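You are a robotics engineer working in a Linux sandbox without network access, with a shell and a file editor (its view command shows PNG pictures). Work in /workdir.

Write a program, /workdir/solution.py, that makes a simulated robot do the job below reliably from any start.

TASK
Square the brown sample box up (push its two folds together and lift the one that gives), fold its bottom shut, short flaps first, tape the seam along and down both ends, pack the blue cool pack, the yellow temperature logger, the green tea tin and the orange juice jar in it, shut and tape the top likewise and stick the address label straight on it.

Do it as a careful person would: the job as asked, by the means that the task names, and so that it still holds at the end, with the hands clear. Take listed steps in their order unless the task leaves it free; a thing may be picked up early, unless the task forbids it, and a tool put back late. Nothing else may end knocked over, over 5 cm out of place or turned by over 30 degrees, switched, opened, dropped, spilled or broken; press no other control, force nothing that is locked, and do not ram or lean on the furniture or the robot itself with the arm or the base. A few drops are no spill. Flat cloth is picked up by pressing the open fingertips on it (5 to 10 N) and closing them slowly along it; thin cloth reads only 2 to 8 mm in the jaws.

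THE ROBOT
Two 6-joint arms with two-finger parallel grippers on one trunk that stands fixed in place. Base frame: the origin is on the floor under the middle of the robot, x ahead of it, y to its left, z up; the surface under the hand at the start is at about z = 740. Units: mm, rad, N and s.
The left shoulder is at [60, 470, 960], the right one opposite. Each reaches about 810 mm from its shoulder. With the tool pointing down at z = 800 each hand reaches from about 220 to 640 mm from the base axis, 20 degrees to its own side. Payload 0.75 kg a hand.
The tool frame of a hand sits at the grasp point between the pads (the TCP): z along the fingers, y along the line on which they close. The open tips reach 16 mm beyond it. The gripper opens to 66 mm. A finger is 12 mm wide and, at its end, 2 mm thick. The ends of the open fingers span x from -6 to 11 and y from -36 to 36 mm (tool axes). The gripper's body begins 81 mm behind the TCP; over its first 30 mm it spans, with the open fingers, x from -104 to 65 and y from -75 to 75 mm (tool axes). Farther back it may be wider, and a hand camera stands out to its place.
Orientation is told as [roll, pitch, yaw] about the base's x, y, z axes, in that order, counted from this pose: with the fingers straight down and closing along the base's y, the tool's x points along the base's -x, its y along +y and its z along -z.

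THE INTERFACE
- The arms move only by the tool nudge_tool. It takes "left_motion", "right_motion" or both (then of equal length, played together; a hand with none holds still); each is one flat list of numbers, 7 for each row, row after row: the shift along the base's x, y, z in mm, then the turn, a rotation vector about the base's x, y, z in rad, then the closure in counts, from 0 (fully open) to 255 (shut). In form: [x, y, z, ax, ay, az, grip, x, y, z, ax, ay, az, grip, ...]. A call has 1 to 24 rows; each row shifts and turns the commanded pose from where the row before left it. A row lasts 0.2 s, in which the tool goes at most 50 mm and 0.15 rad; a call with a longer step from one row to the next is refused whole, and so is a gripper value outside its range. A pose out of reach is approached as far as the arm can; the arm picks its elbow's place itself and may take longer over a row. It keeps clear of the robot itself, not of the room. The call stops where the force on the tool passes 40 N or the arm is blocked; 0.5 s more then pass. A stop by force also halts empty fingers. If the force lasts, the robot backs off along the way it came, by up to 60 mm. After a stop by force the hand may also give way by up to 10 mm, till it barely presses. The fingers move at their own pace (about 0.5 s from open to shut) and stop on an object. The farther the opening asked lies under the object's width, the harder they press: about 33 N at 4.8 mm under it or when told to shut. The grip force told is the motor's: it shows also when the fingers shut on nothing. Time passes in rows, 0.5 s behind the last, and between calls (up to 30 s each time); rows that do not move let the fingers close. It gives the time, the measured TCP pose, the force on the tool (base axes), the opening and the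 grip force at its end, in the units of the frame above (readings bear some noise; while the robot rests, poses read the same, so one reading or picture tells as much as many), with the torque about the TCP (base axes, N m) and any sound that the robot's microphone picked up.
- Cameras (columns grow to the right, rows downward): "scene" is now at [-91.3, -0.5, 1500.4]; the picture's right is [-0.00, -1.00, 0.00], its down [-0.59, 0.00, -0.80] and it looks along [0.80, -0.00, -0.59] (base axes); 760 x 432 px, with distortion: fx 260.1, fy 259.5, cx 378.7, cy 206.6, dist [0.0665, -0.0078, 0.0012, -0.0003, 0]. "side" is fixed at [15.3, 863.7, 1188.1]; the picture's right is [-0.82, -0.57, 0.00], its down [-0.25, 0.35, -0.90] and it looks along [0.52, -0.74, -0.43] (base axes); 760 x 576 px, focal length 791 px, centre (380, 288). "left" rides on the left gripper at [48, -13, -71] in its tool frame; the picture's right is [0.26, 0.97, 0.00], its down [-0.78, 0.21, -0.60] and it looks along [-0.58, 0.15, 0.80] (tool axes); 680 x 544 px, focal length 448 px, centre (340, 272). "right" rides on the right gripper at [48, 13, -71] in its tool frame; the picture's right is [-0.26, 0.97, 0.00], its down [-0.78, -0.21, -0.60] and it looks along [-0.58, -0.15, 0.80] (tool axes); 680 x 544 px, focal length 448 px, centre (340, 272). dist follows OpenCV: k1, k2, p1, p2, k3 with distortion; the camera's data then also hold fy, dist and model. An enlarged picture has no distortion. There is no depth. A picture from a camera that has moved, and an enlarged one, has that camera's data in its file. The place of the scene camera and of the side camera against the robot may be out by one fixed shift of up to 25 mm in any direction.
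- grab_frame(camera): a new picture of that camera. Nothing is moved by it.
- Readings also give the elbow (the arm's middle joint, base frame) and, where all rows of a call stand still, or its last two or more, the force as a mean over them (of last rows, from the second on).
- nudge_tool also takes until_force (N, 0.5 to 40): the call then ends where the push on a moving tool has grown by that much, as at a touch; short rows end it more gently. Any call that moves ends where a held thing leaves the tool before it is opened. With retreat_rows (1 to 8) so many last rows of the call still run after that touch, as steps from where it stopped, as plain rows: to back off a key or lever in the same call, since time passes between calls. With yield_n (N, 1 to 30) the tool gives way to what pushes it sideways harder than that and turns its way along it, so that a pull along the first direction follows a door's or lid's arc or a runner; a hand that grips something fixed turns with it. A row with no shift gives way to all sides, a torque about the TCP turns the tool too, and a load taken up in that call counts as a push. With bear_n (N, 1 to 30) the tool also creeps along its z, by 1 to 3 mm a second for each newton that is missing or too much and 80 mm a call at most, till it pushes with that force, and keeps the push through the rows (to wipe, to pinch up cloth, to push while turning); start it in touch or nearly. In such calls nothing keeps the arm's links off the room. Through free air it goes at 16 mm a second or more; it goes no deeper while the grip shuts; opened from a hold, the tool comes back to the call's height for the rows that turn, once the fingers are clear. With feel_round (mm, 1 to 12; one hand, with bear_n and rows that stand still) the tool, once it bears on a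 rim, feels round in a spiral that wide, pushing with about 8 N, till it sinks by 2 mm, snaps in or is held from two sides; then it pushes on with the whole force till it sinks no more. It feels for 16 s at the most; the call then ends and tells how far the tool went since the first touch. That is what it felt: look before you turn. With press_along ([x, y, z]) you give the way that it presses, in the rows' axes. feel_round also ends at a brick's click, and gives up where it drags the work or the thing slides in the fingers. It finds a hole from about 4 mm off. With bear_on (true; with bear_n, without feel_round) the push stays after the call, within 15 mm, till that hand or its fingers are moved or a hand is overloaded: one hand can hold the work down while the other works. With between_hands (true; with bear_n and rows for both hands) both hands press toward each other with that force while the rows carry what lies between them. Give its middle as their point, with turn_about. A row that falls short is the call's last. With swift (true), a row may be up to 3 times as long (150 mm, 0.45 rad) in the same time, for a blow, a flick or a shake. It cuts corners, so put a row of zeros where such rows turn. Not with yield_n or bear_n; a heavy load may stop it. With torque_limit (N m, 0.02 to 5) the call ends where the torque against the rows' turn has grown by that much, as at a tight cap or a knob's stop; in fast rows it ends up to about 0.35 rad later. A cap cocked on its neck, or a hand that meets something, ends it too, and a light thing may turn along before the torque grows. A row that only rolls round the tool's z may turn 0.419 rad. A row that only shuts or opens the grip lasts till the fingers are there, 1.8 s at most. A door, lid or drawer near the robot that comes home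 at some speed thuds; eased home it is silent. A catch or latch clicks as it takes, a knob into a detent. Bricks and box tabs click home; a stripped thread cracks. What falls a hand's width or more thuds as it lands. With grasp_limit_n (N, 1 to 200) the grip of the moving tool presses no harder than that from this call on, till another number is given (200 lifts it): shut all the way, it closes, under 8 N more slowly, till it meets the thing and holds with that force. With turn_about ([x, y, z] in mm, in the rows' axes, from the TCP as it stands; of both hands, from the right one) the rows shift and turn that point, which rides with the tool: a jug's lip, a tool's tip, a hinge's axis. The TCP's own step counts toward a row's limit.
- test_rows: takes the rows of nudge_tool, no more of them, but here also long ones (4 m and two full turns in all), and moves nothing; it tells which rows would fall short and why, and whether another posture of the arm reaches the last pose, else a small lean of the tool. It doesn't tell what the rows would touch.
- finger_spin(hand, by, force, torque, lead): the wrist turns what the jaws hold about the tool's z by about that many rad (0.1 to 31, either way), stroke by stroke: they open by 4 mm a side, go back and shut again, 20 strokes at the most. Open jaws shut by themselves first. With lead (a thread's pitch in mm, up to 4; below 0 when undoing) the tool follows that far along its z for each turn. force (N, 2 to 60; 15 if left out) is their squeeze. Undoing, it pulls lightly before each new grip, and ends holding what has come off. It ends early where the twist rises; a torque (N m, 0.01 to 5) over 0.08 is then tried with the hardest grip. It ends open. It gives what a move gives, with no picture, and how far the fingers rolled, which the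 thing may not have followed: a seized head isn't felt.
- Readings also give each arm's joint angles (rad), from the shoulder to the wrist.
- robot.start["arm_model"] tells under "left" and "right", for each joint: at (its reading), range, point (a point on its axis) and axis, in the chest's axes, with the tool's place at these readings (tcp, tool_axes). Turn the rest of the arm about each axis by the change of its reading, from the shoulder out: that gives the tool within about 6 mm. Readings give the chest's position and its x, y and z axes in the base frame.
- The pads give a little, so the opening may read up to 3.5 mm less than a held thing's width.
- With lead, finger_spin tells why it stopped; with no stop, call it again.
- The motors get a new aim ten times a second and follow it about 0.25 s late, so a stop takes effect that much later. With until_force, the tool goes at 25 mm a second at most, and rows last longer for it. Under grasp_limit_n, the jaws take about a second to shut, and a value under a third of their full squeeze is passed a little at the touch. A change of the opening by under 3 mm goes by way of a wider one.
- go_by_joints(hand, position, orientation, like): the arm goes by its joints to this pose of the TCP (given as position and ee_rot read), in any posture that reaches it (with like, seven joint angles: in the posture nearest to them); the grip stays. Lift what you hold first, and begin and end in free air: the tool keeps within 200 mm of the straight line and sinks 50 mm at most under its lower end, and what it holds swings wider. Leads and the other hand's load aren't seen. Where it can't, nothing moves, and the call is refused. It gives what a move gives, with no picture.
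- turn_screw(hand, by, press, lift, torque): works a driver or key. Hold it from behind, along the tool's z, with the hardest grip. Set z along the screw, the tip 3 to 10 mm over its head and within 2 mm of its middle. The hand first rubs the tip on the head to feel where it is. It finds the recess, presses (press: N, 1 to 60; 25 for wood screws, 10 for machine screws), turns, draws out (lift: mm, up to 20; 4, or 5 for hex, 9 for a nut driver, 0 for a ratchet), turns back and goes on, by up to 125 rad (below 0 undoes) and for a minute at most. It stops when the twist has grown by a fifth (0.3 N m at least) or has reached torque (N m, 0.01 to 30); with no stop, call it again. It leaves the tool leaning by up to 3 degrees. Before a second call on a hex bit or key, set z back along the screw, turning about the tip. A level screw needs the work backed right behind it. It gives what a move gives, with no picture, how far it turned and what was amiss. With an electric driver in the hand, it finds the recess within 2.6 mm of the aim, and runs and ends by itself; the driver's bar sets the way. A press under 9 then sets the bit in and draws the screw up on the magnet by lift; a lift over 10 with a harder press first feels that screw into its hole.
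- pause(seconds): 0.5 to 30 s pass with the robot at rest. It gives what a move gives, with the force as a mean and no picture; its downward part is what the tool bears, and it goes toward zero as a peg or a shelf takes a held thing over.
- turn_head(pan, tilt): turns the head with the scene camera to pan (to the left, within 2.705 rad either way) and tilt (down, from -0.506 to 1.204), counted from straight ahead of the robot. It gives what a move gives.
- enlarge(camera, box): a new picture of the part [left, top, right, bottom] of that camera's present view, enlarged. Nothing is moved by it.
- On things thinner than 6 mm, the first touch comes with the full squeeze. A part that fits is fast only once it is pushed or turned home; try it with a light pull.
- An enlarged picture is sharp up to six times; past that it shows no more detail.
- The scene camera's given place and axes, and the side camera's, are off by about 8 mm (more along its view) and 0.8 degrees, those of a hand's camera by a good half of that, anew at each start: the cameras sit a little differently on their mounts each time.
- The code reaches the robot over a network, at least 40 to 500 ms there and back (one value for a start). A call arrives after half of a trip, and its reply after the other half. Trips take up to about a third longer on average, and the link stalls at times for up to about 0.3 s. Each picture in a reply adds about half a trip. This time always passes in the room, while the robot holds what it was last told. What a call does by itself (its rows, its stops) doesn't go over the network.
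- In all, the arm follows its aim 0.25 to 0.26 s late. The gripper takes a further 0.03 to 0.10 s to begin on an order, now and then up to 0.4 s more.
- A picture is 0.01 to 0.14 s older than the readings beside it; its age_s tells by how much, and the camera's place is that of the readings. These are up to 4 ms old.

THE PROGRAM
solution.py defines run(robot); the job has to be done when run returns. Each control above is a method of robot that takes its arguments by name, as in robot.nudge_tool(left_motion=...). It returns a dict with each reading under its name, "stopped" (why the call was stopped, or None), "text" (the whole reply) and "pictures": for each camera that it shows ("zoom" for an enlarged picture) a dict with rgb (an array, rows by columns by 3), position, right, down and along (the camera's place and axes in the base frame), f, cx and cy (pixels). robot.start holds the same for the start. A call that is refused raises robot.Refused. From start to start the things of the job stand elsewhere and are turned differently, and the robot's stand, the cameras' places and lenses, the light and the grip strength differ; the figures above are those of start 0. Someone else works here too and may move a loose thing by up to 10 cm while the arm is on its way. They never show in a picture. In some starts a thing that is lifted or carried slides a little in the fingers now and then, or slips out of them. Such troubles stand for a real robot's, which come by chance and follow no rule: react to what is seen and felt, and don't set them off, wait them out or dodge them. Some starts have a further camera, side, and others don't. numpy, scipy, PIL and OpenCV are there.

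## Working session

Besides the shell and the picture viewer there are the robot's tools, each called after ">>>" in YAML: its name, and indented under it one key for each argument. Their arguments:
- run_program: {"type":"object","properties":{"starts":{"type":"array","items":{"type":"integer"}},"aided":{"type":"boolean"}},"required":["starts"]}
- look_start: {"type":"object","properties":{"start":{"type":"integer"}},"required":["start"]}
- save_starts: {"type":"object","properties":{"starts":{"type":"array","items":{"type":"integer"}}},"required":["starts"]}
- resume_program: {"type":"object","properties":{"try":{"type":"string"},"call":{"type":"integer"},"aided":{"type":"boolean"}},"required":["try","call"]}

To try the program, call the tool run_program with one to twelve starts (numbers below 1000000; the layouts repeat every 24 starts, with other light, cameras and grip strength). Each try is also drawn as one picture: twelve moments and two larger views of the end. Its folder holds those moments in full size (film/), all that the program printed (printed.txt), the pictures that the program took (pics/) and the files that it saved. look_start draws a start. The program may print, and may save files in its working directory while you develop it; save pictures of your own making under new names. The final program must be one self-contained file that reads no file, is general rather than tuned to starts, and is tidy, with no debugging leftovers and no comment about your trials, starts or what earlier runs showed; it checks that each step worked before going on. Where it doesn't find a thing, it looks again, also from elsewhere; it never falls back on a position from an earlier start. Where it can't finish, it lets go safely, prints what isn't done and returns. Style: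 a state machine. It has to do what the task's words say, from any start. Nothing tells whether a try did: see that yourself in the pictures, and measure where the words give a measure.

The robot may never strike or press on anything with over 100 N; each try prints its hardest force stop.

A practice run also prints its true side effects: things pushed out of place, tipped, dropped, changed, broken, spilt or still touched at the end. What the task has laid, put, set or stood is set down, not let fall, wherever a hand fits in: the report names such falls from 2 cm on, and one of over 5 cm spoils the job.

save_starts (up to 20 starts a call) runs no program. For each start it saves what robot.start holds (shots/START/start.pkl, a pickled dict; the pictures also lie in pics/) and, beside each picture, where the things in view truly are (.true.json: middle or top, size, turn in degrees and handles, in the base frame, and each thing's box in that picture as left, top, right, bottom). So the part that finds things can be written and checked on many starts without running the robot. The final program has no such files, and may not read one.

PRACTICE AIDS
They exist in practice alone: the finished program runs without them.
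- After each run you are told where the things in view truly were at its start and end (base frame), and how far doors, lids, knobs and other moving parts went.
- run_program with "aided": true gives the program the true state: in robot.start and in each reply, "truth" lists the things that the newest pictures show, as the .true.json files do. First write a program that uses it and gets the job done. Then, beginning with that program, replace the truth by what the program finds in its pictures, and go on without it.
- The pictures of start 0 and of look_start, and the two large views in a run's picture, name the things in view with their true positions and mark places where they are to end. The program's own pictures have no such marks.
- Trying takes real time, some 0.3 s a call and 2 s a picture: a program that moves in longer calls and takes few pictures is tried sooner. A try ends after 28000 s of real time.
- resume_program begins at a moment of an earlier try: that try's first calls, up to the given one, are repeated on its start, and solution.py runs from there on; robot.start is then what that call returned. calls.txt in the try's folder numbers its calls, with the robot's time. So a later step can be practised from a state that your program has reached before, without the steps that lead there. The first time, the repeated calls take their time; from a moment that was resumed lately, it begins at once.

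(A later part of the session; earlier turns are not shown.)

```bash
cd /workdir && cat src/20_arm.py
```

```text
# ---------------------------------------------------------------- the arms

SHOULDER = vec(60, -470, 960)
UPPER_ARM, UPPER_ARM_BEND, FOREARM, HAND = 305.85, 0.196, 300.0, 199.8
JOINT_LOW = vec(-3.0, -1.75, 0.42, -3.0, -1.75, -3.0)
JOINT_HIGH = vec(3.0, 1.19, 3.0, 3.0, 2.12, 3.0)
DEAD_BAND = np.radians([0.17, 1.12, 0.4, 0.18, 0.25, 0.25])
DROOP = np.radians([0.3, 0.22, 0.16, 0.4, 0.4, 2.0])            # rad per N m of the arm's own weight
SOFTNESS = np.radians([0.36, 0.5, 0.19, 0.7, 0.32, 4.2])        # rad per N m of a load
SWEEP = vec(500, 500, 400, 200, 220, 100)                       # mm that the hand goes for one rad
WRIST_BEND = 0.22                                               # rows do not lead a straighter wrist well
OPENING = 66.0
TIP = vec(4, 0, 16)                                             # middle of the fingertips, tool axes
HAND_BALLS = np.array([(x, s * y, z, radius) for s in (1, -1) for x, y, z, radius in (
    (4, 30, 6, 10), (8, 40, -20, 18), (10, 45, -52, 24), (0, 50, -100, 30), (52, 6, -78, 15), (-82, 6, -102, 27),
    (0, 8, -135, 38), (0, 8, -195, 40))], float)
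CLUTTER = Block(on_table(0, 0, 0), (2000, 2000, 78))             # all that lies about on the table
SURROUNDINGS = [CLUTTER, Block(shift(0, 0, 740), (190, 2000, 100)), Block(shift(-130, 0, 1200), (90, 90, 600)),
                Block(shift(1000, 0, 740), (240, 2000, 400))]


def about_z(a):
    return np.array([[np.cos(a), -np.sin(a), 0], [np.sin(a), np.cos(a), 0], [0, 0, 1]])


def about_y(a):
    return np.array([[np.cos(a), 0, np.sin(a)], [0, 1, 0], [-np.sin(a), 0, np.cos(a)]])


def room(track):
    """How far (rad) the joints stay from their ends along a track; below zero it is out of reach."""
    track = np.atleast_2d(track)
    wraps = np.abs(np.diff(track, axis=0)).max(initial=0) > np.pi
    return -1.0 if wraps else min((track - JOINT_LOW).min(), (JOINT_HIGH - track).min())


def wrist_turn(a, b):
    """If the wrist straightens between two postures: those just before and after, alike in all other joints."""
    if a[4] * b[4] >= 0:
        return ()
    straight = a + (b - a) * a[4] / (a[4] - b[4])
    return [straight + np.copysign(WRIST_BEND, q[4]) * np.eye(6)[4] for q in (a, b)]


def gap(balls, others):
    return (cdist(balls[:, :3], others[:, :3]) - balls[:, 3:] - others[:, 3]).min()


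class Arm:
    """One arm: its kinematics, how its readings are off, and how its soft joints trail a command."""

    def __init__(self, side, start):
        self.side = side
        self.sign = 1 if side == "left" else -1
        self.mirror = np.diag([1.0, -self.sign, 1.0, 1.0])
        self.shoulder = place(self.mirror, SHOULDER)
        self.offsets = np.zeros(6)
        self.stand = np.eye(4)
        self.load, self.load_balls = (0.0, np.zeros(3)), np.zeros((0, 4))
        self.push, self.pushing, self.push_point = np.zeros(3), np.zeros(3), TIP
        self.read(start)
        self.told_mount = inverse(self.told) @ camera_pose(start["pictures"][side])
        self.mount = self.told_mount
        self.opening = min(self.width, OPENING)
        self.aim_joints = self.joints
        self.lead = np.zeros(6)
        self.bias = np.zeros(6)
        self.command = self.command_for(self.joints, self.lead)

    def read(self, reply):
        side = self.side
        axes = Rotation.from_euler("xyz", reply[side + "_ee_rot"]).as_matrix()
        self.told = pose(reply[side + "_position"], axes) @ DOWN
        self.joints = np.delete(np.array(reply[side + "_joint angles"], float), 2)
        self.width = reply[side + "_grip_width"]
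        self.force = np.array(reply[side + "_contact_force"], float)

    def set_errors(self, errors):
        """Joint offsets (6), the shoulder's shift and tilt (5), the camera's seat (6)."""
        self.offsets = np.radians(errors[:6])
        self.stand = pose(self.shoulder) @ twist(np.r_[errors[6:11], 0]) @ pose(-self.shoulder)
        self.mount = self.told_mount @ twist(errors[11:17])

    @staticmethod
    def links(q):
        """Elbow, wrist, joint axes and tool axes of a right arm."""
        waist = about_z(q[0])
        fore = waist @ about_y(q[1] + q[2])
        rolled = fore @ about_z(q[3])
        tool = rolled @ about_y(q[4]) @ about_z(q[5])
        elbow = SHOULDER + UPPER_ARM * (waist @ about_y(q[1] + UPPER_ARM_BEND))[:, 2]
        axes = np.array([Z, waist[:, 1], waist[:, 1], fore[:, 2], rolled[:, 1], tool[:, 2]])
        return elbow, elbow + FOREARM * fore[:, 2], axes, tool

    def ideal_pose(self, q):
        _, wrist, _, tool = self.links(q)
        return self.mirror @ pose(wrist + HAND * tool[:, 2], tool) @ self.mirror

    def ideal_joints(self, T, near=None):
        """Of the wrist's two postures this takes the one nearest to `near`, else the one bent forward."""
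        T = self.mirror @ T @ self.mirror
        wrist = T[:3, 3] - HAND * T[:3, 2] - SHOULDER
        bend = np.arccos(np.clip((wrist @ wrist - UPPER_ARM ** 2 - FOREARM ** 2) / (2 * UPPER_ARM * FOREARM), -1, 1))
        waist = np.arctan2(wrist[1], wrist[0])
        lean = (np.arctan2(np.hypot(*wrist[:2]), wrist[2])
                - np.arctan2(FOREARM * np.sin(bend), UPPER_ARM + FOREARM * np.cos(bend)))
        W = (about_z(waist) @ about_y(lean + bend)).T @ T[:3, :3]
        postures = [vec(waist, lean - UPPER_ARM_BEND, bend + UPPER_ARM_BEND, np.arctan2(s * W[1, 2], s * W[0, 2]),
                        s * np.arccos(np.clip(W[2, 2], -1, 1)), np.arctan2(s * W[2, 1], -s * W[2, 0])) for s in (1, -1)]
        return postures[near is not None and int(np.cos(postures[0][3] - near[3]) < 0)]

    def pose_at(self, q):
        return self.stand @ self.ideal_pose(q + self.offsets)

    def joints_for(self, T, near=None):
        return self.ideal_joints(inverse(self.stand) @ T, near) - self.offsets

    def track(self, poses, near):
        """The joints along a path that sets out from the posture `near`."""
        return list(itertools.accumulate(poses, lambda q, T: self.joints_for(T, q), initial=near))[1:]

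    def postures(self, T):
        q = self.joints_for(T)
        return q, self.joints_for(T, q + np.pi)

    def ease(self, path):
        """How well the arm can follow a path (below zero: not at all), and the posture to begin it in."""
        poses = path[:1] + [T for A, B in zip(path, path[1:]) for T in between(A, B, 4)]
        rated = []
        for q in self.postures(path[0]):
            track = np.array(self.track(poses, q))
            score = min(room(track), np.abs(track[:, 4]).min() / 1.5, 0.3)
            rated.append((score * (1 - 0.04 * np.abs(q - self.aim_joints).sum()) if score > 0 else score, q))
        return max(rated, key=lambda pair: pair[0])

    def balls(self, q):
        """Balls (x, y, z, radius) that cover the hand, its load and the forearm."""
        elbow, wrist, _, _ = self.links(q)
        hand = np.vstack([HAND_BALLS, self.load_balls])
        return np.column_stack([np.vstack([place(self.pose_at(q), hand[:, :3]), place(self.mirror, np.linspace(wrist, elbow, 6))]),
                                np.r_[hand[:, 3], [32] * 6]])

    def fingers(self):
        """The corners of each finger, in the tool's axes."""
        sections = (((-1.5, 9), (0, 2), 16), ((-12, 32), (0, 22), -45))
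        return [[(x, s * (self.width / 2 + y), z) for xs, ys, z in sections for x in xs for y in ys] for s in (1, -1)]

    def corrected(self, told, joints):
        return self.pose_at(joints) @ inverse(self.ideal_pose(joints)) @ told

    @property
    def now(self):
        return self.corrected(self.told, self.joints)

    @property
    def goal(self):
        return self.pose_at(self.aim_joints)

    def sag(self, q):
        """How far the joints give under the arm's weight, its load and what it pushes with."""
        elbow, wrist, axes, tool = self.links(q)
        pivots = np.array([SHOULDER, SHOULDER, elbow, wrist, wrist, wrist])
        hand = pose(wrist + HAND * tool[:, 2], tool) @ self.mirror

        def torque(force, at, joints=6):
            return (np.cross(at - pivots, force) * axes).sum(1) * (np.arange(6) < joints) / 1000

        own = (torque(-7.8 * Z, 0.35 * SHOULDER + 0.65 * elbow, 2) + torque(-6.9 * Z, (elbow + wrist) / 2, 3)
               + torque(-6.4 * Z, wrist + tool @ vec(-12, 0, 70)))
        weight, centre = self.load
        return DROOP * own + SOFTNESS * (torque(-weight * Z, place(hand, centre))
                                         + torque(-place(self.mirror, self.pushing), place(hand, self.push_point)))

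    def command_for(self, q, lead):
        """The command that brings the joints to q in spite of their friction and their load."""
        T = self.ideal_pose(q)
        T = stepped(T, step(self.ideal_pose(q + self.sag(q) - lead), T))
        return pose(T[:3, 3] + self.bias[:3], T[:3, :3] @ spin(self.bias[3:]))

    def learn_bias(self, gain):
        """Takes up what the arm, at rest in free air, is off its aim; gives that in mm and degrees."""
        miss = step(self.told, self.ideal_pose(self.aim_joints))
        self.bias += gain * np.r_[miss[:3], self.told[:3, :3].T @ miss[3:]]
        return np.linalg.norm(miss[:3]), np.degrees(np.linalg.norm(miss[3:]))

    def row_to(self, q):
        self.lead = np.clip(self.lead + 6 * (q - self.aim_joints), -DEAD_BAND, DEAD_BAND)
        self.aim_joints = q
        self.pushing = self.pushing + (self.push - self.pushing) / max(1.0, np.linalg.norm(self.push - self.pushing) / 4)
        row = step(self.command, self.command_for(q, self.lead))
        row /= max(1.0, np.linalg.norm(row[:3]) / 49.5, np.linalg.norm(row[3:]) / 0.149)
        self.command = stepped(self.command, row)
        return [*map(float, row), float(np.clip(255 * (1 - self.opening / OPENING), 0, 255))]

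    def restart(self):
        """After a stop the command lies where the arm stands."""
        self.aim_joints, self.lead = self.joints, np.zeros(6)
        self.push = self.pushing = np.zeros(3)
        self.command = self.command_for(self.joints, self.lead)


class Rig:
    """The robot: moves the arms along true poses and takes pictures with true camera poses."""

    def __init__(self, robot):
        self.robot = robot
        self.left, self.right = Arm("left", robot.start), Arm("right", robot.start)
        self.arms = (self.left, self.right)
        self.head = robot.start["pictures"]["scene"]
        self.head_error = np.eye(4)
        self.obstacles = []
        self.heard = []
        self.gains = {}

    def call(self, name, **arguments):
        try:
            reply = getattr(self.robot, name)(**arguments)
        except self.robot.Refused as refusal:
            raise Trouble("the robot refused: %s" % refusal) from None
        if "left_position" in reply:
            for arm in self.arms:
                arm.read(reply)
        self.heard.append(str(reply.get("heard", "")))
        return reply

    def play(self, tracks, free, **options):
        """Plays a list of joint angles for each arm, one to a row."""
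        count = max(map(len, tracks.values()))
        size = -(-count // -(-count // 24))
        for first in range(0, count, size):
            rows = {arm.side + "_motion": [number for i in range(first, min(first + size, count))
                                           for number in arm.row_to(track[min(i, len(track) - 1)])]
                    for arm, track in tracks.items()}
            reply = self.call("nudge_tool", **rows, **options)
            if reply["stopped"] or "out of reach" in reply["text"]:
                for arm in tracks:
                    arm.restart()
                raise Trouble("the arm was stopped: %s" % (reply["stopped"] or "out of reach"))
            if free:
                for arm in tracks:
                    arm.learn_bias(0.6)
        for arm in tracks:
            arm.aim_joints = arm.joints_for(arm.goal, arm.joints)

    def move(self, paths, speed=120.0, rate=35.0, free=False, rest=1, **options):
        """Moves in straight lines through poses; `paths` maps each arm to a pose or a list of poses.

        With `free` nothing is touched on the way, so that what an arm is off can be corrected.
        """
        paths = {arm: [arm.goal] + (path if isinstance(path, list) else [path]) for arm, path in paths.items()}
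        legs = max(map(len, paths.values())) - 1
        paths = {arm: path + path[-1:] * (legs + 1 - len(path)) for arm, path in paths.items()}
        steps = {arm: [step(a, b) for a, b in zip(path, path[1:])] for arm, path in paths.items()}
        seconds = [max(max(np.linalg.norm(s[i][:3]) / speed, np.degrees(np.linalg.norm(s[i][3:])) / rate, 1e-3)
                       for s in steps.values()) for i in range(legs)]
        seconds = [np.ceil(s / 0.2) * 0.2 if s > 0.15 else s for s in seconds]
        ends = np.r_[0, np.cumsum(seconds)]
        marks = np.interp(np.linspace(0, ends[-1], int(np.ceil(ends[-1] / 0.2 - 1e-6)) + 1)[1:], ends, range(legs + 1))
        tracks = {}
        for arm, path in paths.items():
            poses = [stepped(path[i], steps[arm][i] * (mark - i))
                     for mark, i in zip(marks, np.minimum(marks.astype(int), legs - 1))]
            tracks[arm] = arm.track(poses + poses[-1:] * rest, arm.aim_joints)
            if room([arm.aim_joints] + tracks[arm]) < min(0.0, room(arm.aim_joints)) - 0.025:
                raise Trouble("the %s arm does not reach" % arm.side)
        self.play(tracks, free, **options)

    def route(self, arm, goal, others):
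        """Postures, one to a row, that lead to the posture `goal` clear of the scene and of the balls `others`."""
        def clearance(q):
            balls = arm.balls(q)
            return min(gap(balls, others), *((block.distance(balls[:, :3]) - balls[:, 3]).min()
                                             for block in SURROUNDINGS + self.obstacles))

        def fine(corners):
            corners = corners[:1] + [q for a, b in zip(corners, corners[1:]) for q in (*wrist_turn(a, b), b)]
            return np.vstack([np.linspace(a, b, 2 + int(np.abs((b - a) * SWEEP).max() / 20)) for a, b in zip(corners, corners[1:])])

        def worst(postures):
            gone = np.r_[0, np.cumsum(np.abs(np.diff(postures, axis=0) * SWEEP).max(1))]
            wanted = np.minimum(20, np.minimum(ends[0] + 0.1 * gone, ends[1] + 0.1 * (gone[-1] - gone)) - 4)
            return min(clearance(q) - least for q, least in zip(postures, wanted))

        start, dice = arm.aim_joints, np.random.default_rng(0)
        ends = clearance(start), clearance(goal)
        detours = [[]]
        for size in np.linspace(0.15, 1, 30):
            away = np.r_[dice.uniform((-0.7, -0.9, -0.5), (0.2, -0.2, 0.5)), dice.uniform(-0.4, 0.4, 3) * (1, 0, 1)] * size
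            detours += [[(start + goal) / 2 + away], [start + away, goal + away]]
        for vias in detours:
            postures = fine([start, *(np.clip(q, JOINT_LOW, JOINT_HIGH) for q in vias), goal])
            if worst(postures) >= 0:
                poses = [arm.ideal_pose(q) for q in postures]
                rows = np.cumsum([0] + [max(np.linalg.norm(s[:3]) / 42, np.linalg.norm(s[3:]) / 0.135, np.abs(d).max() / 0.2, 1e-3)
                                        for s, d in zip(map(step, poses, poses[1:]), np.diff(postures, axis=0))])
                marks = np.linspace(0, rows[-1], int(np.ceil(rows[-1])) + 1)[1:]
                return [*np.column_stack([np.interp(marks, rows, joint) for joint in postures.T]), goal]
        raise Trouble("the %s arm finds no free way" % arm.side)

    def swing(self, goals):
        """Goes by the joints through free air. A goal is a pose, or a path: the arm gets ready to follow it."""
        tracks = {}
        for arm, goal in goals.items():
            score, q = arm.ease(goal) if isinstance(goal, list) else (room(arm.joints_for(goal)), arm.joints_for(goal))
            if score < 0:
                raise Trouble("the %s arm does not reach" % arm.side)
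            other = self.left if arm is self.right else self.right
            track = self.route(arm, q, other.balls(tracks[other][-1] if tracks else other.aim_joints))
            flips = q[4] * arm.aim_joints[4] < 0
            if tracks and (flips or gap(np.vstack([*map(arm.balls, track)]), np.vstack([*map(other.balls, tracks[other])])) < 30):
                self.play(tracks, True)
                tracks = {}
            tracks[arm] = self.straighten_through(arm, track) if flips else track
        self.play(tracks, True)

    def straighten_through(self, arm, track):
        """Follows a track past the place where the wrist is straight, which rows cannot pass; gives the rest."""
        before, after = max(map(wrist_turn, [arm.aim_joints] + track, track), key=len)
        self.play({arm: [q for q in track if q[4] / before[4] > 1] + [before]}, False)
        arm.aim_joints, arm.lead, arm.bias = after, np.zeros(6), np.zeros(6)
        arm.command = arm.command_for(arm.aim_joints, arm.lead)
        reply = self.call("go_by_joints", hand=arm.side, position=arm.command[:3, 3].tolist(),
                          orientation=Rotation.from_matrix((arm.command @ DOWN)[:3, :3]).as_euler("xyz").tolist(),
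                          like=np.insert(arm.aim_joints, 2, 0.0).tolist())
        if reply["stopped"] or np.abs(arm.joints - arm.aim_joints).max() > 0.8:
            arm.restart()
            raise Trouble("the %s wrist did not turn over" % arm.side)
        return [q for q in track[:-1] if q[4] / after[4] > 1] + track[-1:]

    def settle(self, *arms, within=1.5):
        """Corrects arms that stand in free air till they are at their goals."""
        for _ in range(4):
            misses = {arm: step(arm.now, arm.goal) for arm in arms}
            off = [arm for arm, miss in misses.items()
                   if np.linalg.norm(miss[:3]) > within or np.linalg.norm(miss[3:]) > within / 150]
            if not off:
                return
            self.play({arm: [arm.aim_joints] * 2 for arm in off}, True)

    def jaws(self, openings, rows=4, **options):
        for arm, opening in openings.items():
            arm.opening = opening
        self.play({arm: [arm.aim_joints] * rows for arm in openings}, False, **options)

    def press(self, forces):
        """Makes arms push with these forces (N) where they stand, till told otherwise."""
        for arm, force in forces.items():
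            arm.push = np.asarray(force, float)
        rows = 2 + int(max(np.linalg.norm(arm.push - arm.pushing) for arm in forces) / 4)
        self.play({arm: [arm.aim_joints] * rows for arm in forces}, False)

    def develop(self, camera, picture):
        if camera not in self.gains:
            self.gains[camera] = white_balance(picture["rgb"])
        return View(picture, self.gains[camera])

    def hand_view(self, arm):
        view = self.develop(arm.side, self.call("grab_frame", camera=arm.side)["pictures"][arm.side])
        view.joints, view.told = arm.joints, view.pose @ inverse(arm.told_mount)
        view.pose = arm.corrected(view.told, view.joints) @ arm.mount
        view.hidden = finger_mask(arm, view, 10) > 0
        return view

    def face_table(self):
        self.call("turn_head", pan=0.0, tilt=0.9)
        self.head = self.call("grab_frame", camera="scene")["pictures"]["scene"]

    def head_view(self, points):
        """An enlarged picture from the head that shows all these points."""
        whole = View(self.head)
        pixels = whole.project(points)
        size = vec(*whole.rgb.shape[1::-1])
        half = size / 2 * min(1.0, (np.ptp(pixels, axis=0) / size).max() * 1.06)
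        middle = np.clip((pixels.min(0) + pixels.max(0)) / 2, half, size - half)
        box = [int(round(v)) for v in (*(middle - half), *(middle + half))]
        view = self.develop("scene", self.call("enlarge", camera="scene", box=box)["pictures"]["zoom"])
        view.told = view.pose
        view.pose = self.head_error @ view.told
        view.hidden = robot_mask(self.arms, view) > 0
        return view
```

```bash
cd /workdir && cat src/50_things.py dev/job.py dev/tail.py
```

```text
# ---------------------------------------------------------------- finding things

COLOURS = {                     # hue from and to, saturations at which it begins to count and counts fully, least value
    "card": (14, 48, 0.1, 0.36, 0.08), "orange": (14, 44, 0.45, 0.58, 0.12), "red": (-25, 12, 0.33, 0.48, 0.1),
    "yellow": (40, 72, 0.25, 0.4, 0.2), "green": (90, 172, 0.17, 0.32, 0.08), "blue": (185, 228, 0.3, 0.46, 0.1)}
ON_TABLE, IN_HAND = (60, 60, 0, 0, 0, 25), (12, 2, 8, 4, 15, 8)     # how far a thing may lie off its guess
END, SIDE, TOP, FLOOR = 123.7, 88.7, 52.5, -45.3                    # the squared box's faces, from its middle
LONG_HINGE, SHORT_HINGE = (87.0, 50.5), (122.0, 46.7)               # how far out and how far up
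ROLL, ROLLER = vec(82, 26.3, 30), vec(182.5, -36.3, 30)             # in the tape gun's frame
LABEL_HEIGHT = 75.0


def colour_mask(view, colour):
    """How much each pixel has of this colour, from zero to one."""
    if colour not in view.masks:
        hue, saturation, value = hsv(cv2.GaussianBlur(view.rgb, (0, 0), 0.7))
        if colour == "white":
            pale = saturation < 0.3
            view.masks[colour] = pale & (value > np.mean(np.percentile(value * pale, (55, 99.9))))
        else:
            first, last, faint, full, least = COLOURS[colour]
            view.masks[colour] = ((hue > first) & (hue < last) & (value > least)) * np.clip((saturation - faint) / (full - faint), 0, 1)
    return view.masks[colour] * np.float32(~(view.hidden | view.shaded))


def brick(xs, ys, zs, rounded=0.0):
    corners = np.array(list(itertools.product(xs, ys, zs)), float)
    inward = np.sign(corners.mean(0) - corners) * rounded * 0.6
    return np.vstack([corners + inward * (1 - axis) for axis in (X, Y, Z)]) if rounded else corners


def drum(radius, zs, x=0.0, y=0.0):
    return np.array([(x + radius * cos(a), y + radius * sin(a), z) for z in zs for a in range(0, 360, 15)])


class Outline:
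    """Points on the visible outline of a thing's parts, and where their colours end in a picture."""

    def __init__(self, view, colours, parts, reach):
        points = np.vstack(parts)
        pixels = view.project(points)
        self.view, self.scale = view, view.focal[0] / max(place(inverse(view.pose), points)[:, 2].mean(), 60)
        spacing = max(2.5, np.ptp(np.clip(pixels, 0, 700), axis=0).sum() / 110)
        drawn, starts, rows = np.zeros(view.rgb.shape[:2], np.uint8), np.cumsum([0, *map(len, parts)]), []
        for i in sorted(range(len(parts)), key=lambda i: -np.linalg.norm(parts[i].mean(0) - view.eye)):
            label = 1 + colours.index(colours[i])
            order = starts[i] + paint(drawn, pixels[starts[i]:starts[i + 1]], label)
            order = np.r_[order, order[0]]
            round_it = np.r_[0, np.cumsum(np.linalg.norm(np.diff(pixels[order], axis=0), axis=1))]
            share, side = np.modf(np.interp(np.arange(0.5, min(round_it[-1], 9000), spacing), round_it, range(len(order))))
            rows.append(np.column_stack([order[side.astype(int)], order[side.astype(int) + 1], share, 0 * share + label]))
        first, second, share, label = np.vstack(rows).T
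        self.first, self.second, self.share = first.astype(int), second.astype(int), share[:, None]
        tangent = pixels[self.second] - pixels[self.first]
        self.normal = tangent[:, ::-1] * (1, -1) / (np.linalg.norm(tangent, axis=1, keepdims=True) + 1e-9)
        spots = self.spots(points)

        def beside(image, offset, outside):
            return ndimage.map_coordinates(image, (spots + offset * self.normal).T[::-1], order=0, cval=outside)

        covered = np.uint8(view.hidden | view.shaded)
        within = beside(drawn, -1.5, 255)
        rim = ((within == label) | (within == 255)) & (beside(drawn, 2, 0) != label) & (beside(drawn, 4, 0) != label)
        clear = beside(covered, -2, 1) + beside(covered, 2, 1) == 0
        self.found, self.good = spots.copy(), np.zeros(len(spots), bool)
        for colour in set(colours):
            chosen = rim & clear & (label == 1 + colours.index(colour))
            self.search(colour_mask(view, colour), covered, chosen, max(reach * self.scale, 2.5))
        self.count = max((rim & clear).sum(), 0.35 * rim.sum())

    def spots(self, points):
        pixels = self.view.project(points)
        return pixels[self.first] * (1 - self.share) + pixels[self.second] * self.share

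    def search(self, mask, covered, chosen, reach):
        """Moves the chosen points to where the colour falls off most steeply."""
        pitch = reach / 20
        width = max(8, round(2.5 / pitch))
        offsets = np.arange(-20 - width, 21 + width) * pitch
        lines = self.found[chosen, None] + self.normal[chosen, None] * offsets[:, None]
        sums, unseen = np.cumsum(sample(mask, lines), axis=1), np.cumsum(sample(covered, lines, 1), axis=1)
        fall = (2 * sums[:, width:-width] - sums[:, :-2 * width] - sums[:, 2 * width:]
                - unseen[:, 2 * width:] + unseen[:, width:-width]) / width
        offsets = offsets[width:-width] + pitch / 2
        best = (fall - 0.25 * np.abs(offsets) / reach).argmax(1)
        self.found[chosen] += self.normal[chosen] * offsets[best, None]
        self.good[chosen] = fall[np.arange(len(best)), best] > 0.25

    def misses(self, points):
        return ((self.spots(points) - self.found) * self.normal).sum(1)[self.good] / self.scale


class Thing:
    """Convex coloured parts in a frame that rests on the table. The first part is the one that catches the eye."""

    reaches = (16, 10, 6, 4)    # how far from the outline its edges are looked for, round by round

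    def __init__(self, name, period, *parts):
        self.name, self.period = name, period
        self.colours, self.solids = map(list, zip(*parts))
        self.frame = None
        self.shape = self.play = np.zeros(0)

    def parts(self, shape):
        return self.solids

    def points(self):
        return place(self.frame, np.vstack(self.parts(self.shape)))

    def blocks(self):
        return [Block(self.frame @ pose((part.min(0) + part.max(0)) / 2), np.ptp(part, axis=0) / 2) for part in self.parts(self.shape)]

    def fit(self, views, guess, freedom=ON_TABLE, reaches=None, dice=None):
        """Gives the share of the outline that agrees with the pictures, the frame and the shape that fit best."""
        spread, reaches = np.r_[freedom, self.play], reaches or self.reaches
        free = np.eye(len(spread))[:, spread > 0]
        values = np.zeros(free.shape[1]) if dice is None else dice.normal(0, np.r_[spread[:6] / 4, self.play]) @ free

        def state(v):
            return guess @ twist((free @ v)[:6]), self.shape + (free @ v)[6:]

        def misses(v):
            frame, shape = state(v)
            points = place(frame, np.vstack(self.parts(shape)))
            return np.concatenate([outline.misses(points) for outline in outlines])

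        for reach in reaches:
            frame, shape = state(values)
            outlines = [Outline(view, self.colours, [place(frame, part) for part in self.parts(shape)], reach) for view in views]
            values = robust_fit(misses, values, spread[spread > 0], max(reach / 4, 0.8), rounds=2)
        agreed = (np.abs(misses(values)) < max(2.5, reaches[-1] / 3)).sum()
        return (agreed / max(sum(outline.count for outline in outlines), 1), *state(values))

    def track(self, view):
        """The best fit near where the thing was last known to be."""
        best, dice = self.fit([view], self.frame), np.random.default_rng(0)
        for _ in range(8):
            if best[0] < 0.85:
                best = max(best, self.fit([view], self.frame, dice=dice), key=lambda fit: fit[0])
        return best

    def spot(self, view):
        """Tries the thing on every patch of its colour; gives the best fit."""
        def likelihood(fit):
            turned = 0 if self.frame is None else wrap(heading(fit[1][:, 0]) - heading(self.frame[:, 0]), self.period)
            return fit[0] - abs(turned) / 600

        middle = self.parts(self.shape)[0].mean(0)
        area = np.prod(np.ptp(self.parts(self.shape)[0], axis=0)[:2])
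        mask = cv2.morphologyEx(np.uint8(colour_mask(view, self.colours[0]) > 0.6), cv2.MORPH_CLOSE, np.ones((3, 3)))
        _, _, stats, centres = cv2.connectedComponentsWithStats(mask)
        fits = []
        for pixels, at in zip(stats[1:, 4], view.at_height(centres[1:], TABLE + middle[2])):
            size = pixels * (np.linalg.norm(at - view.eye) / view.focal[0]) ** 2 / area
            if 0.15 < size < 6 and 120 < at[0] < 850 and abs(at[1]) < 780:
                fits += [self.fit([view], on_table(*at[:2], yaw) @ shift(*-middle[:2], 0), reaches=[*area ** 0.5 * vec(0.45, 0.2)])
                         for yaw in range(0, self.period, 30)]
        fits = sorted(fits, key=lambda fit: -fit[0])[:4]
        return max([self.fit([view], fit[1]) for fit in fits], key=likelihood, default=(0.0, None, None))


class Box(Thing):
    """The box. Its shape: the angle of its corners, then how far its upper flaps (+x, -x, +y, -y) are folded in."""

    reaches = (40, 22, 12, 6, 4)

    def __init__(self):
        super().__init__("box", 180, *[("card", None)] * 5)
        self.stage = "lying"
        self.shape, self.play = vec(2, 0, 0, 0, 0), np.zeros(5)

    def middle(self, shape):
        """The box's own axes in its frame: x across, y along it, z toward the end that is worked on."""
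        if self.stage == "lying":
            return shift(0, -WIDTH / 2 * cos(shape[0]), SIDE + WIDTH / 2 * (sin(shape[0]) - 1)) @ turn(Y, -90)
        return shift(0, 0, HALF_TUBE if self.stage == "bottom" else TOP)

    @property
    def centre(self):
        return self.frame @ self.middle(self.shape)

    @property
    def top(self):
        """Axes on the shut upper end: x along the seam, the way the tape is laid."""
        return self.centre @ shift(0, 0, TOP) @ turn(Z, 90)

    def parts(self, shape):
        across = sin(shape[0]) * X - cos(shape[0]) * Y
        walls = [(s * WIDTH / 2 * across, s * Y, LENGTH / 2, LONG_HINGE[1]) for s in (1, -1)]
        walls += [(s * LENGTH / 2 * Y, -s * across, WIDTH / 2, SHORT_HINGE[1]) for s in (1, -1)]
        tube, flaps = [], []
        for (middle, along, half, up), angle in zip(walls, shape[1:]):
            outward = vec(along[1], -along[0], 0)
            way, face = cos(angle) * Z - sin(angle) * outward, sin(angle) * Z + cos(angle) * outward
            tube += [middle + (SIDE - WIDTH / 2) * outward + end * along + z * Z
                     for end in (-half, half) for z in (-TOP if self.stage == "top" else -up - FLAP, up)]
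            flaps.append([middle + 2 * outward + up * Z + CARD / 2 * face + length * way + end * along
                          for length in (-2, FLAP) for end in (3 - half, half - 3)])
        return [place(self.middle(shape), part) for part in [tube] + flaps]

    def blocks(self):
        points = np.vstack(self.parts(self.shape))
        return [Block(self.frame @ pose((points.min(0) + points.max(0)) / 2), np.ptp(points, axis=0) / 2)]


class Label(Thing):
    """The label on its feeder; its -x end overhangs."""

    def __init__(self):
        super().__init__("address label", 180, ("white", brick((-57, 57), (-38, 38), (LABEL_HEIGHT,) * 2)))

    def blocks(self):
        return [Block(self.frame @ shift(26, 0, LABEL_HEIGHT / 2), (57, 62, LABEL_HEIGHT / 2))]


def tape_gun():
    """The gun as it lies on its side; its frame is under the place where it is gripped, x toward its nose."""
    return Thing("tape gun", 360, ("red", drum(37, (54, 56), *ROLL[:2])), ("red", drum(37, (4, 6), *ROLL[:2])),
                 ("orange", drum(54, (5, 55), *ROLL[:2])), ("red", brick((-108, 16), (-10.6, 10.6), (12, 47), 6)))


def goods():
    return [Thing("cool pack", 180, ("blue", brick((-55, 55), (-27, 27), (0, 24), 5))),
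            Thing("temperature logger", 180, ("yellow", brick((-37.5, 37.5), (-20, 20), (0, 20), 4))),
            Thing("tea tin", 30, ("green", drum(27, (0, 40)))),
            Thing("juice jar", 90, ("orange", brick((-22, 22), (-22, 22), (0, 46), 6)), ("white", drum(17, (48, 61))))]
STOP=None; FITS=[]
def name_of(t): return next((n for n in TRUTH if n.endswith(t.name)),None)
def flaps(): return ' '.join(f"{''.join(w[0] for w in n.split())}={t['now']:.0f}" for n,t in sorted(TRUTH.items()) if 'now' in t and (abs(t['now'])>.5))
def vs_truth(job,t,frame):
    if 'gauge' not in STATE or not TRUTH: return ''
    g=STATE['gauge']
    if t is job.box:
        I=inverse(t.centre)@g
        return ' '.join(f"{n[0]}{n[1]}{place(I,TRUTH[n]['centre'])}" for n in('brown sample box','back wall','left wall','right wall') if n in TRUTH)+' '+flaps()
    n=name_of(t)
    if not n: return 'no truth'
    x=TRUTH[n]; c=place(inverse(frame)@g,x['centre'])
    if t is job.gun: return f"true off {c-(ROLL+(-36.8,-10,-1))} {place(inverse(frame)@g,x['handles'][0])-ROLL-(-130.6,-26.6,-1)} tilt {x['tilt']}"
    return f"true off {c} yaw {wrap(x['yaw']+heading(g[:,0])-heading(frame[:,0]),90):.1f} tilt {x['tilt']}"
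_fit=Thing.fit
def _f(s,views,guess,*a,**k):
    if DRY: return 1.,guess,s.shape
    r=_fit(s,views,guess,*a,**k)
    if not k or 'dice' in k and r[0]>s.last: s.last=r[0]; FITS.append(dict(n=STATE['rig'].n,state=STATE['state'],name=s.name,views=[getattr(v,'tag',None) for v in views],shaded=[np.packbits(v.shaded) for v in views],guess=guess,args=a,shape=s.shape.copy(),play=s.play.copy(),stage=getattr(s,"stage",None),r=copy.deepcopy(r),gauge=STATE.get('gauge')))
    return r
Thing.fit=_f; Thing.last=0
_keep=keep
def keep(view,tag): _keep(view,tag); view.tag=tag
_see,_held,_roll,_cal=Bench.see,Bench.see_held,Job.roll,calibrate
def _s(s,t,arm=None,**k):
    d=_see(s,t,arm,**k); note(' ',s.rig.n,'see',t.name,'q %.2f moved %.1f'%(t.last,d),t.frame[:2,3],'%.1f'%heading(t.frame[:,0]),t.shape if len(t.shape) else '',vs_truth(s,t,t.frame)); return d
def _h(s):
    g=s.held.grip; r=_held(s); h=s.held; note(' ',s.rig.n,'held',h.thing.name,'q %.2f'%h.thing.last,six(g@inverse(h.grip)),'w',h.arm.width,vs_truth(s,h.thing,h.arm.now@inverse(h.grip))); return r
def _r(s,*a,**k): _roll(s,*a,**k); note('   ',s.rig.n,'roll',np.array(a[-1]),k.get('push',''),'->',place(inverse(s.box.top)@s.right.now@inverse(s.held.grip),ROLLER),'w',s.right.width,'q4 %.2f'%s.right.joints[4])
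_press=Rig.press
def _pr(s,f):
    _press(s,f); note('   ',s.n,'press',*[f"{a.side[0]} {np.linalg.norm(a.push):.0f}N off {place(a.now,a.push_point)-place(a.goal,a.push_point)} F {a.force}" for a in f])
Bench.see,Bench.see_held,Job.roll,Rig.press=_s,_h,_r,_pr
def six(T): return np.r_[T[:3,3],np.degrees(rotvec_of(T[:3,:3]))]
def make_job(rig):
    job=Job(rig.robot if rig.robot.start['time_s']==0 else type('R',(),dict(start=pickle.load(open('/workdir/shots/3/start.pkl','rb')))))
    for k,v in job.__dict__.items(): STATE.setdefault(k,v)
    STATE.update(rig=rig,left=rig.left,right=rig.right,arms=rig.arms); job.__dict__=STATE; return job
def dry_world(job):
    def spot(s,view):
        n=name_of(s)
        if s is job.box: return 1.,s.frame,s.shape
        if n is None: return 1.,job.box.frame@shift(0,-420,0),s.shape
        x=TRUTH[n]; F=on_table(*x['centre'][:2],x['yaw']+90*(s is job.label)); return 1.,F@shift(-44,-15.6,0) if s is job.gun else F,s.shape
    Thing.spot=spot; j=Rig.jaws; p=Bench.pick
    def pick(s,arm,t,seats,grips,width,*a,**k): s.rig.robot.floor={arm.side:width}; return p(s,arm,t,seats,grips,width,*a,**k)
    Bench.pick=pick
def start_hook(job): pass
def main(rig,S,tag):
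    job=make_job(rig); T0=dict(TRUTH)
    if DRY: dry_world(job)
    start_hook(job)
    try:
        while job.state not in('done',STOP):
            note('==',job.state,job.box.stage,'call',rig.n,'t',round(rig.t),'cpu %.0f'%time.process_time()); old=job.state
            job.state=getattr(job,job.state)()
            if old=='survey' and 'left wall' in T0: STATE['gauge']=job.box.frame@shift(0,35,0)@inverse(on_table(*T0['left wall']['centre'][:2],T0['inside']['yaw']+90)); note('gauge',six(STATE['gauge']))
            rig.call('pause',seconds=0.5); _snap(rig)
    finally: print('ended in',job.state,job.box.stage,'call',rig.n); pickle.dump(FITS,open('fits.pkl','wb'))
# ---- development only
import pickle, os, time, traceback
np.set_printoptions(precision=1, suppress=True, linewidth=200)
LOG=[]; TRUTH={}; DRY=False
NOTE=open('notes.txt','w',buffering=1)
def note(*a): print(*a,file=NOTE)
_call=Rig.call
def _logged(self,name,**k):
    try: r=_call(self,name,**k)
    except Trouble as e: note('  !',self.n,'refused',name,str(k)[:420] if name!='nudge_tool' else '',e); raise
    self.n=getattr(self,'n',0)+1; self.t=r.get('time_s',getattr(self,'t',0))
    if r['pictures']: TRUTH.clear()
    TRUTH.update({t['name'].replace('brown sample box ',''):t for t in r.get('truth',[])})
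    LOG.append((self.n,name,k,{a:b for a,b in r.items() if a!='pictures'},{c:{a:b for a,b in p.items() if a!='rgb'} for c,p in r['pictures'].items()}))
    extra=[l for l in r['text'].split('\n') if not l.startswith(('left_','right_','time','chest','head','right joints','left joints','taken')) and 'cx and cy' not in l]
    if extra: note('  !',self.n,str(extra[-1:] if r['stopped'] else extra)[:260])
    return r
Rig.call=_logged
def keep(view,tag):
    os.makedirs('views',exist_ok=True); d=dict(view.__dict__); cv2.imwrite(f'views/{tag}.png',d.pop('rgb')[...,::-1]); d.pop('masks'); d.pop('shaded'); d['hid']=np.packbits(d.pop('hidden')); d['truth']=dict(TRUTH); d['state']=STATE.get('state'); pickle.dump(d,open(f'views/{tag}.pkl','wb'))
_hv,_hd=Rig.hand_view,Rig.head_view
def _armstate(s): return {a.side:dict(now=a.now,joints=a.joints,width=a.width,mount=a.mount) for a in s.arms}
def _a(s,arm,*a,**k): v=_hv(s,arm,*a,**k); v.arms=_armstate(s); keep(v,f'{s.n:04d}_{arm.side}'); return v
def _b(s,*a,**k): v=_hd(s,*a,**k); v.arms=_armstate(s); keep(v,f'{s.n:04d}_head'); return v
Rig.hand_view,Rig.head_view=_a,_b
def side(rig,at,r=230,tag='side'):
    w=View(rig.sidepic); px=w.project([np.add(at,d) for d in np.r_[np.eye(3),-np.eye(3)]*r]); c=px.mean(0); h=np.ptp(px,axis=0).max()/2*vec(1.15,.87); h=np.minimum(h,(380,288)); c=np.clip(c,h,vec(760,576)-h)
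    v=View(rig.call('enlarge',camera='side',box=[int(x) for x in (*(c-h),*(c+h))])['pictures']['zoom']); keep(v,f'{rig.n:04d}_{tag}'); return v
def look(rig,at,r=230): return rig.head_view([np.add(at,d) for d in np.r_[np.eye(3),-np.eye(3)]*r])
def tr(tag=''):
    s=' '.join(f"{''.join(w[0] for w in n.split())}={t['now']:.0f}" for n,t in sorted(TRUTH.items()) if 'now' in t)
    for n in ('brown sample box','red tape gun'):
        if n in TRUTH: t=TRUTH[n]; s+=f" | {n[-3:]} {[int(x) for x in t['centre']]} yaw {t['yaw']:.0f} tilt {t['tilt']}"
    print('  truth',tag,s)
def show(rig,arm,tag=''):
    e=step(arm.goal,arm.now); print(rig.n,tag,arm.side[0],arm.now[:3,3],'err',e[:3],np.degrees(e[3:]),'F',arm.force,'w',arm.width)
import copy, glob
SNAPS=[]; STATE={}
_play=Rig.play
def _snap(rig):
    SNAPS.append(dict(n=rig.n,key=(rig.t,rig.left.told[0,3],rig.right.told[0,3]),rig={k:copy.copy(v) if k=='obstacles' else [] if k=='heard' else v for k,v in rig.__dict__.items() if k not in('robot','left','right','arms')},
        arms=copy.deepcopy([a.__dict__ for a in rig.arms]),state=copy.deepcopy({k:v for k,v in STATE.items() if k not in('rig','left','right','arms')},{id(a):a.side for a in rig.arms})))
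def _p(rig,*a,**k):
    try: return _play(rig,*a,**k)
    finally: _snap(rig)
Rig.play=_p
def mark(rig,tag,/,**state):
    STATE.update(state); STATE['tag']=tag; rig.call('pause',seconds=0.5); _snap(rig); print('MARK',tag,'call',rig.n,'t',rig.t)
class _P(pickle.Pickler):
    def persistent_id(s,o): return o.__name__ if isinstance(o,type) and globals().get(o.__name__) is o and o.__module__==__name__ else None
class _U(pickle.Unpickler):
    def persistent_load(s,n): return globals()[n]
def snaps(f): return _U(open(f,'rb')).load()
def apply_snap(rig,d):
    rig.__dict__.update(d['rig'])
    for a,x in zip(rig.arms,d['arms']): a.__dict__.update(x)
    STATE.update(d['state'])
    if STATE.get('held'): STATE['held'].arm=getattr(rig,STATE['held'].arm)
def restore(robot):
    s=robot.start
    if s['time_s']==0:
        rig=Rig(robot); rig.n=0; rig.t=0; rig.sidepic=s['pictures'].get('side'); TRUTH.update({t['name'].replace('brown sample box ',''):t for t in s.get('truth',[])}); return rig
    rig=Rig(type('R',(),dict(start=pickle.load(open('/workdir/shots/3/start.pkl','rb'))))); rig.robot=robot
    off=lambda k:np.abs(np.array(k,float)-[s['time_s'],s['left_position'][0],s['right_position'][0]])@[10,1,1]
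    for f in glob.glob('/workdir/cache/*_*_*.pkl'):
        if off(os.path.basename(f)[:-4].split('_'))<4: d=pickle.load(open(f,'rb')); d['state']['tag']=d['tag']; apply_snap(rig,d); return rig
    for f in sorted(glob.glob('/workdir/runs/*/snaps.pkl'),reverse=True):
        d=min(snaps(f) or [dict(key=(0,0,0))],key=lambda d:off(d['key']))
        if off(d['key'])<4: apply_snap(rig,d); return rig
    raise RuntimeError('no snapshot')
def run(robot):
    rig=restore(robot); t=time.time()
    try: main(rig,STATE,STATE.get('tag'))
    except Exception as e: print('EXC',repr(e)[:110],[(f.name,f.lineno) for f in traceback.extract_tb(e.__traceback__)[1:]])
    finally:
        pickle.dump(LOG,open('log.pkl','wb')); _P(open('snaps.pkl','wb')).dump(SNAPS); print('real %.0f cpu %.0f'%(time.time()-t,time.process_time()))
```

```bash
cd /workdir && cat src/10_geometry.py; grep -n "^def \|^class \|    def " src/30_vision.py src/40_calibrate.py; cat ed.py; cat pk; cat gp
```

```text
"""Makes up the brown sample box, packs it, tapes it shut and labels it.

Lengths are in mm, angles in degrees unless they belong to joints, poses are 4 x 4 matrices.
"""
import itertools

import cv2
import numpy as np
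from scipy import ndimage
from scipy.optimize import least_squares
from scipy.spatial.distance import cdist
from scipy.spatial.transform import Rotation

# ---------------------------------------------------------------- geometry

X, Y, Z = np.eye(3)
TABLE = 740.0


class Trouble(Exception):
    """A step did not work out."""


def vec(*values):
    return np.array(values, float)


def unit(v):
    return np.asarray(v, float) / np.linalg.norm(v)


def pose(position=(0, 0, 0), axes=np.eye(3)):
    T = np.eye(4)
    T[:3, :3], T[:3, 3] = axes, position
    return T


def shift(x, y, z):
    return pose((x, y, z))


def spin(rotvec):
    return cv2.Rodrigues(np.asarray(rotvec, float))[0]


def rotvec_of(axes):
    return Rotation.from_matrix(axes).as_rotvec()


def turn(axis, degrees, about=(0, 0, 0)):
    R = spin(unit(axis) * np.radians(degrees))
    return pose(np.asarray(about) - R @ about, R)


def twist(six):
    """The pose given by a shift and a rotation vector in degrees."""
    return pose(six[:3], spin(np.radians(six[3:6])))


def inverse(T):
    return pose(-T[:3, :3].T @ T[:3, 3], T[:3, :3].T)


def place(T, points):
    return np.asarray(points, float) @ T[:3, :3].T + T[:3, 3]


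def step(A, B):
    """The shift and the rotation vector (rad), in base axes, that lead from A to B."""
    return np.r_[B[:3, 3] - A[:3, 3], rotvec_of(B[:3, :3] @ A[:3, :3].T)]


def stepped(A, six):
    return pose(A[:3, 3] + six[:3], spin(six[3:]) @ A[:3, :3])


def aim(position, along, closing):
    """The tool pose with the fingers pointing `along` and the tool's y nearest to `closing`."""
    z = unit(along)
    x = unit(np.cross(closing, z))
    return pose(position, np.column_stack([x, np.cross(z, x), z]))


def on_table(x, y, yaw, height=0.0):
    return shift(x, y, TABLE + height) @ turn(Z, yaw)


def heading(v):
    return np.degrees(np.arctan2(v[1], v[0]))


def wrap(degrees, period=360.0):
    return (degrees + period / 2) % period - period / 2


def sin(degrees):
    return np.sin(np.radians(degrees))


def cos(degrees):
    return np.cos(np.radians(degrees))


def between(A, B, count):
    """So many poses on the straight way from A to B, the last being B."""
    return [stepped(A, step(A, B) * (i + 1) / count) for i in range(count)]


class Block:
    """A cuboid about the origin of a frame."""

    def __init__(self, frame, half):
        self.frame, self.half = frame, np.asarray(half, float)

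    def distance(self, points):
        beyond = np.abs(place(inverse(self.frame), points)) - self.half
        return np.linalg.norm(np.maximum(beyond, 0), axis=-1) + np.minimum(beyond.max(-1), 0)

    def corners(self):
        return place(self.frame, self.half * list(itertools.product((-1, 1), repeat=3)))


DOWN = turn(Y, 180)
HALF_TURN = turn(Z, 180)
src/30_vision.py:3:def camera_pose(picture):
src/30_vision.py:8:class View:
src/30_vision.py:11:    def __init__(self, picture, gains=(1, 1, 1)):
src/30_vision.py:24:    def eye(self):
src/30_vision.py:27:    def pixels(self, seen):
src/30_vision.py:31:    def project(self, points):
src/30_vision.py:34:    def rays(self, pixels):
src/30_vision.py:38:    def at_height(self, pixels, z):
src/30_vision.py:42:    def plan(self, frame, half_x, half_y, cell, image=None):
src/30_vision.py:50:def sample(image, pixels, outside=0.0):
src/30_vision.py:54:def paint(image, pixels, value):
src/30_vision.py:61:def finger_mask(arm, view, margin):
src/30_vision.py:69:def robot_mask(arms, view):
src/30_vision.py:82:def hsv(rgb):
src/30_vision.py:88:def white_balance(rgb):
src/30_vision.py:95:def warmth(rgb):
src/30_vision.py:101:def card_mask(rgb):
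src/30_vision.py:106:class Edges:
src/30_vision.py:109:    def __init__(self, edges, spacing):
src/30_vision.py:120:    def search(self, view, seen_from, image, reach, hidden=None, contrast=14.0):
src/30_vision.py:141:class Match:
src/30_vision.py:144:    def __init__(self, view, points, found, normal):
src/30_vision.py:147:    def misses(self, seen_from):
src/30_vision.py:151:def robust_fit(misses, start, spread, scale, prior=None, rounds=4):
src/40_calibrate.py:8:def flat_box_edges(slots):
src/40_calibrate.py:22:def fingertip_edges(width):
src/40_calibrate.py:30:def table_view(rig):
src/40_calibrate.py:34:def spot_flat_box(view):
src/40_calibrate.py:51:def match_flat_box(view, seen_from, reaches, hidden=None):
src/40_calibrate.py:55:    def moved(values):
src/40_calibrate.py:65:def calibration_poses(arm, flat, count):
src/40_calibrate.py:85:def rest_pose(arm):
src/40_calibrate.py:89:def calibrate(rig, flat):
src/40_calibrate.py:105:def adjust(rig, flat, head, shots):
src/40_calibrate.py:111:    def seen_from(v):
src/40_calibrate.py:119:    def misses(v):
src/40_calibrate.py:141:def dark_parts(shots, arm):
def sub(f,*pairs):
    f=[g for g in __import__('glob').glob('/workdir/src/*.py') if g.split('/')[-1].startswith(str(f))][0] if isinstance(f,int) else '/workdir/'+f
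    s=open(f).read()
    for a,b in zip(pairs[::2],pairs[1::2]):
        assert s.count(a)==1,(s.count(a),a)
        s=s.replace(a,b)
    open(f,'w').write(s)
def redef(f,name,text):
    """replace def/class `name` (top level or method) by text"""
    import re,glob
    f=[g for g in glob.glob('/workdir/src/*.py') if g.split('/')[-1].startswith(str(f))][0]; s=open(f).read()
    m=list(re.finditer(r'^( *)(def|class) %s\b.*\n(?:(?:\1 +.*)?\n)*'%name,s,re.M)); assert len(m)==1,(name,len(m)); m=m[0]
    body=m.group(0); tail=body[len(body.rstrip('\n')):]
    open(f,'w').write(s[:m.start()]+(text.strip('\n')+tail if text else '')+s[m.end():])
#!/usr/bin/env python3
# pk run : true item places in the box frame (across, along, height, yaw, tilt) after each pack state
import sys,pickle,glob
sys.path.insert(0,'/workdir/dev')
import lib
from lib import *
class U(pickle.Unpickler):
    def persistent_load(s,n): return getattr(lib,n)
for r in sorted(glob.glob('/workdir/runs/'+sys.argv[1].replace('_','_start')+'*')):
    T={}; last={}; out=[]
    S={d['n']:d for d in U(open(r+'/snaps.pkl','rb')).load()}
    for n,name,k,rep,pics in pickle.load(open(r+'/log.pkl','rb')):
        T.update({t['name']:t for t in rep.get('truth',[])})
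        if name=='pause' and n in S and S[n]['state']['box'].stage=='top' and 'brown sample box inside' in T:
            b=T['brown sample box inside']; B=inverse(on_table(*b['top'][:2],wrap(b['yaw']+90-20,180)+20))
            for nm,t in T.items():
                p=place(B,t['centre'])
                if nm.split()[-1] in('pack','logger','tin','jar') and abs(p[:2]).max()<110 and S[n]['state']['state'] in('pack','fold_short_flaps','fold_long_flaps') and np.linalg.norm(p-last.get(nm,999))>2.5:
                    last[nm]=p; out.append('%d:%s(%.0f,%.0f,%.0f y%.0f t%d)'%(n,nm.split()[-1],*p,wrap(t['yaw']-b['yaw'],90),t['tilt']))
    print(r.split('/')[-1],*out)
#!/usr/bin/env python3
# gp run_start first last : true gun in hand / roller over the box
import sys,pickle,glob
sys.path.insert(0,'/workdir/dev')
import lib
from lib import *
r=glob.glob('/workdir/runs/'+sys.argv[1].replace('_','_start'))[0]
class U(pickle.Unpickler):
    def persistent_load(s,n): return getattr(lib,n)
S={d['n']:d for d in U(open(r+'/snaps.pkl','rb')).load()}
for n,name,k,rep,pics in pickle.load(open(r+'/log.pkl','rb')):
    if int(sys.argv[2])<=n<=int(sys.argv[3]) and n in S:
        d=S[n]; T={t['name']:t for t in rep.get('truth',[])}
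        if 'red tape gun' not in T: continue
        t=T['red tape gun']; a=Arm.__new__(Arm); a.__dict__.update(d['arms'][1]); g=d['state']['gauge']; top=d['state']['box'].top
        G=a.now@inverse(GUN_GRIP); c,h=place(inverse(G)@g,[t['centre'],t['handles'][0]]); c0,h0=ROLL+(-36.8,-10,-1),ROLL+(-130.6,-26.6,-1); H=d['state'].get('held'); G2=a.now@inverse(H.grip) if H else G
        v,v0=c-h,c0-h0; pitch=np.degrees(np.arctan2(v[2],v[0])); yaw=heading(v)-heading(v0)
        F=G@pose(h)@turn(Y,-pitch)@turn(Z,yaw)@pose(-h0)
        print(n,'grip',place(inverse(F),a.now[:3,3]).round()[::2],'pitch %.0f yaw %.0f'%(pitch,yaw),'tilt',t['tilt'],'read',place(inverse(top)@G2,ROLLER).round(),'true',place(inverse(top)@F,ROLLER).round(),'w',a.width,rep.get('heard') or '')
```

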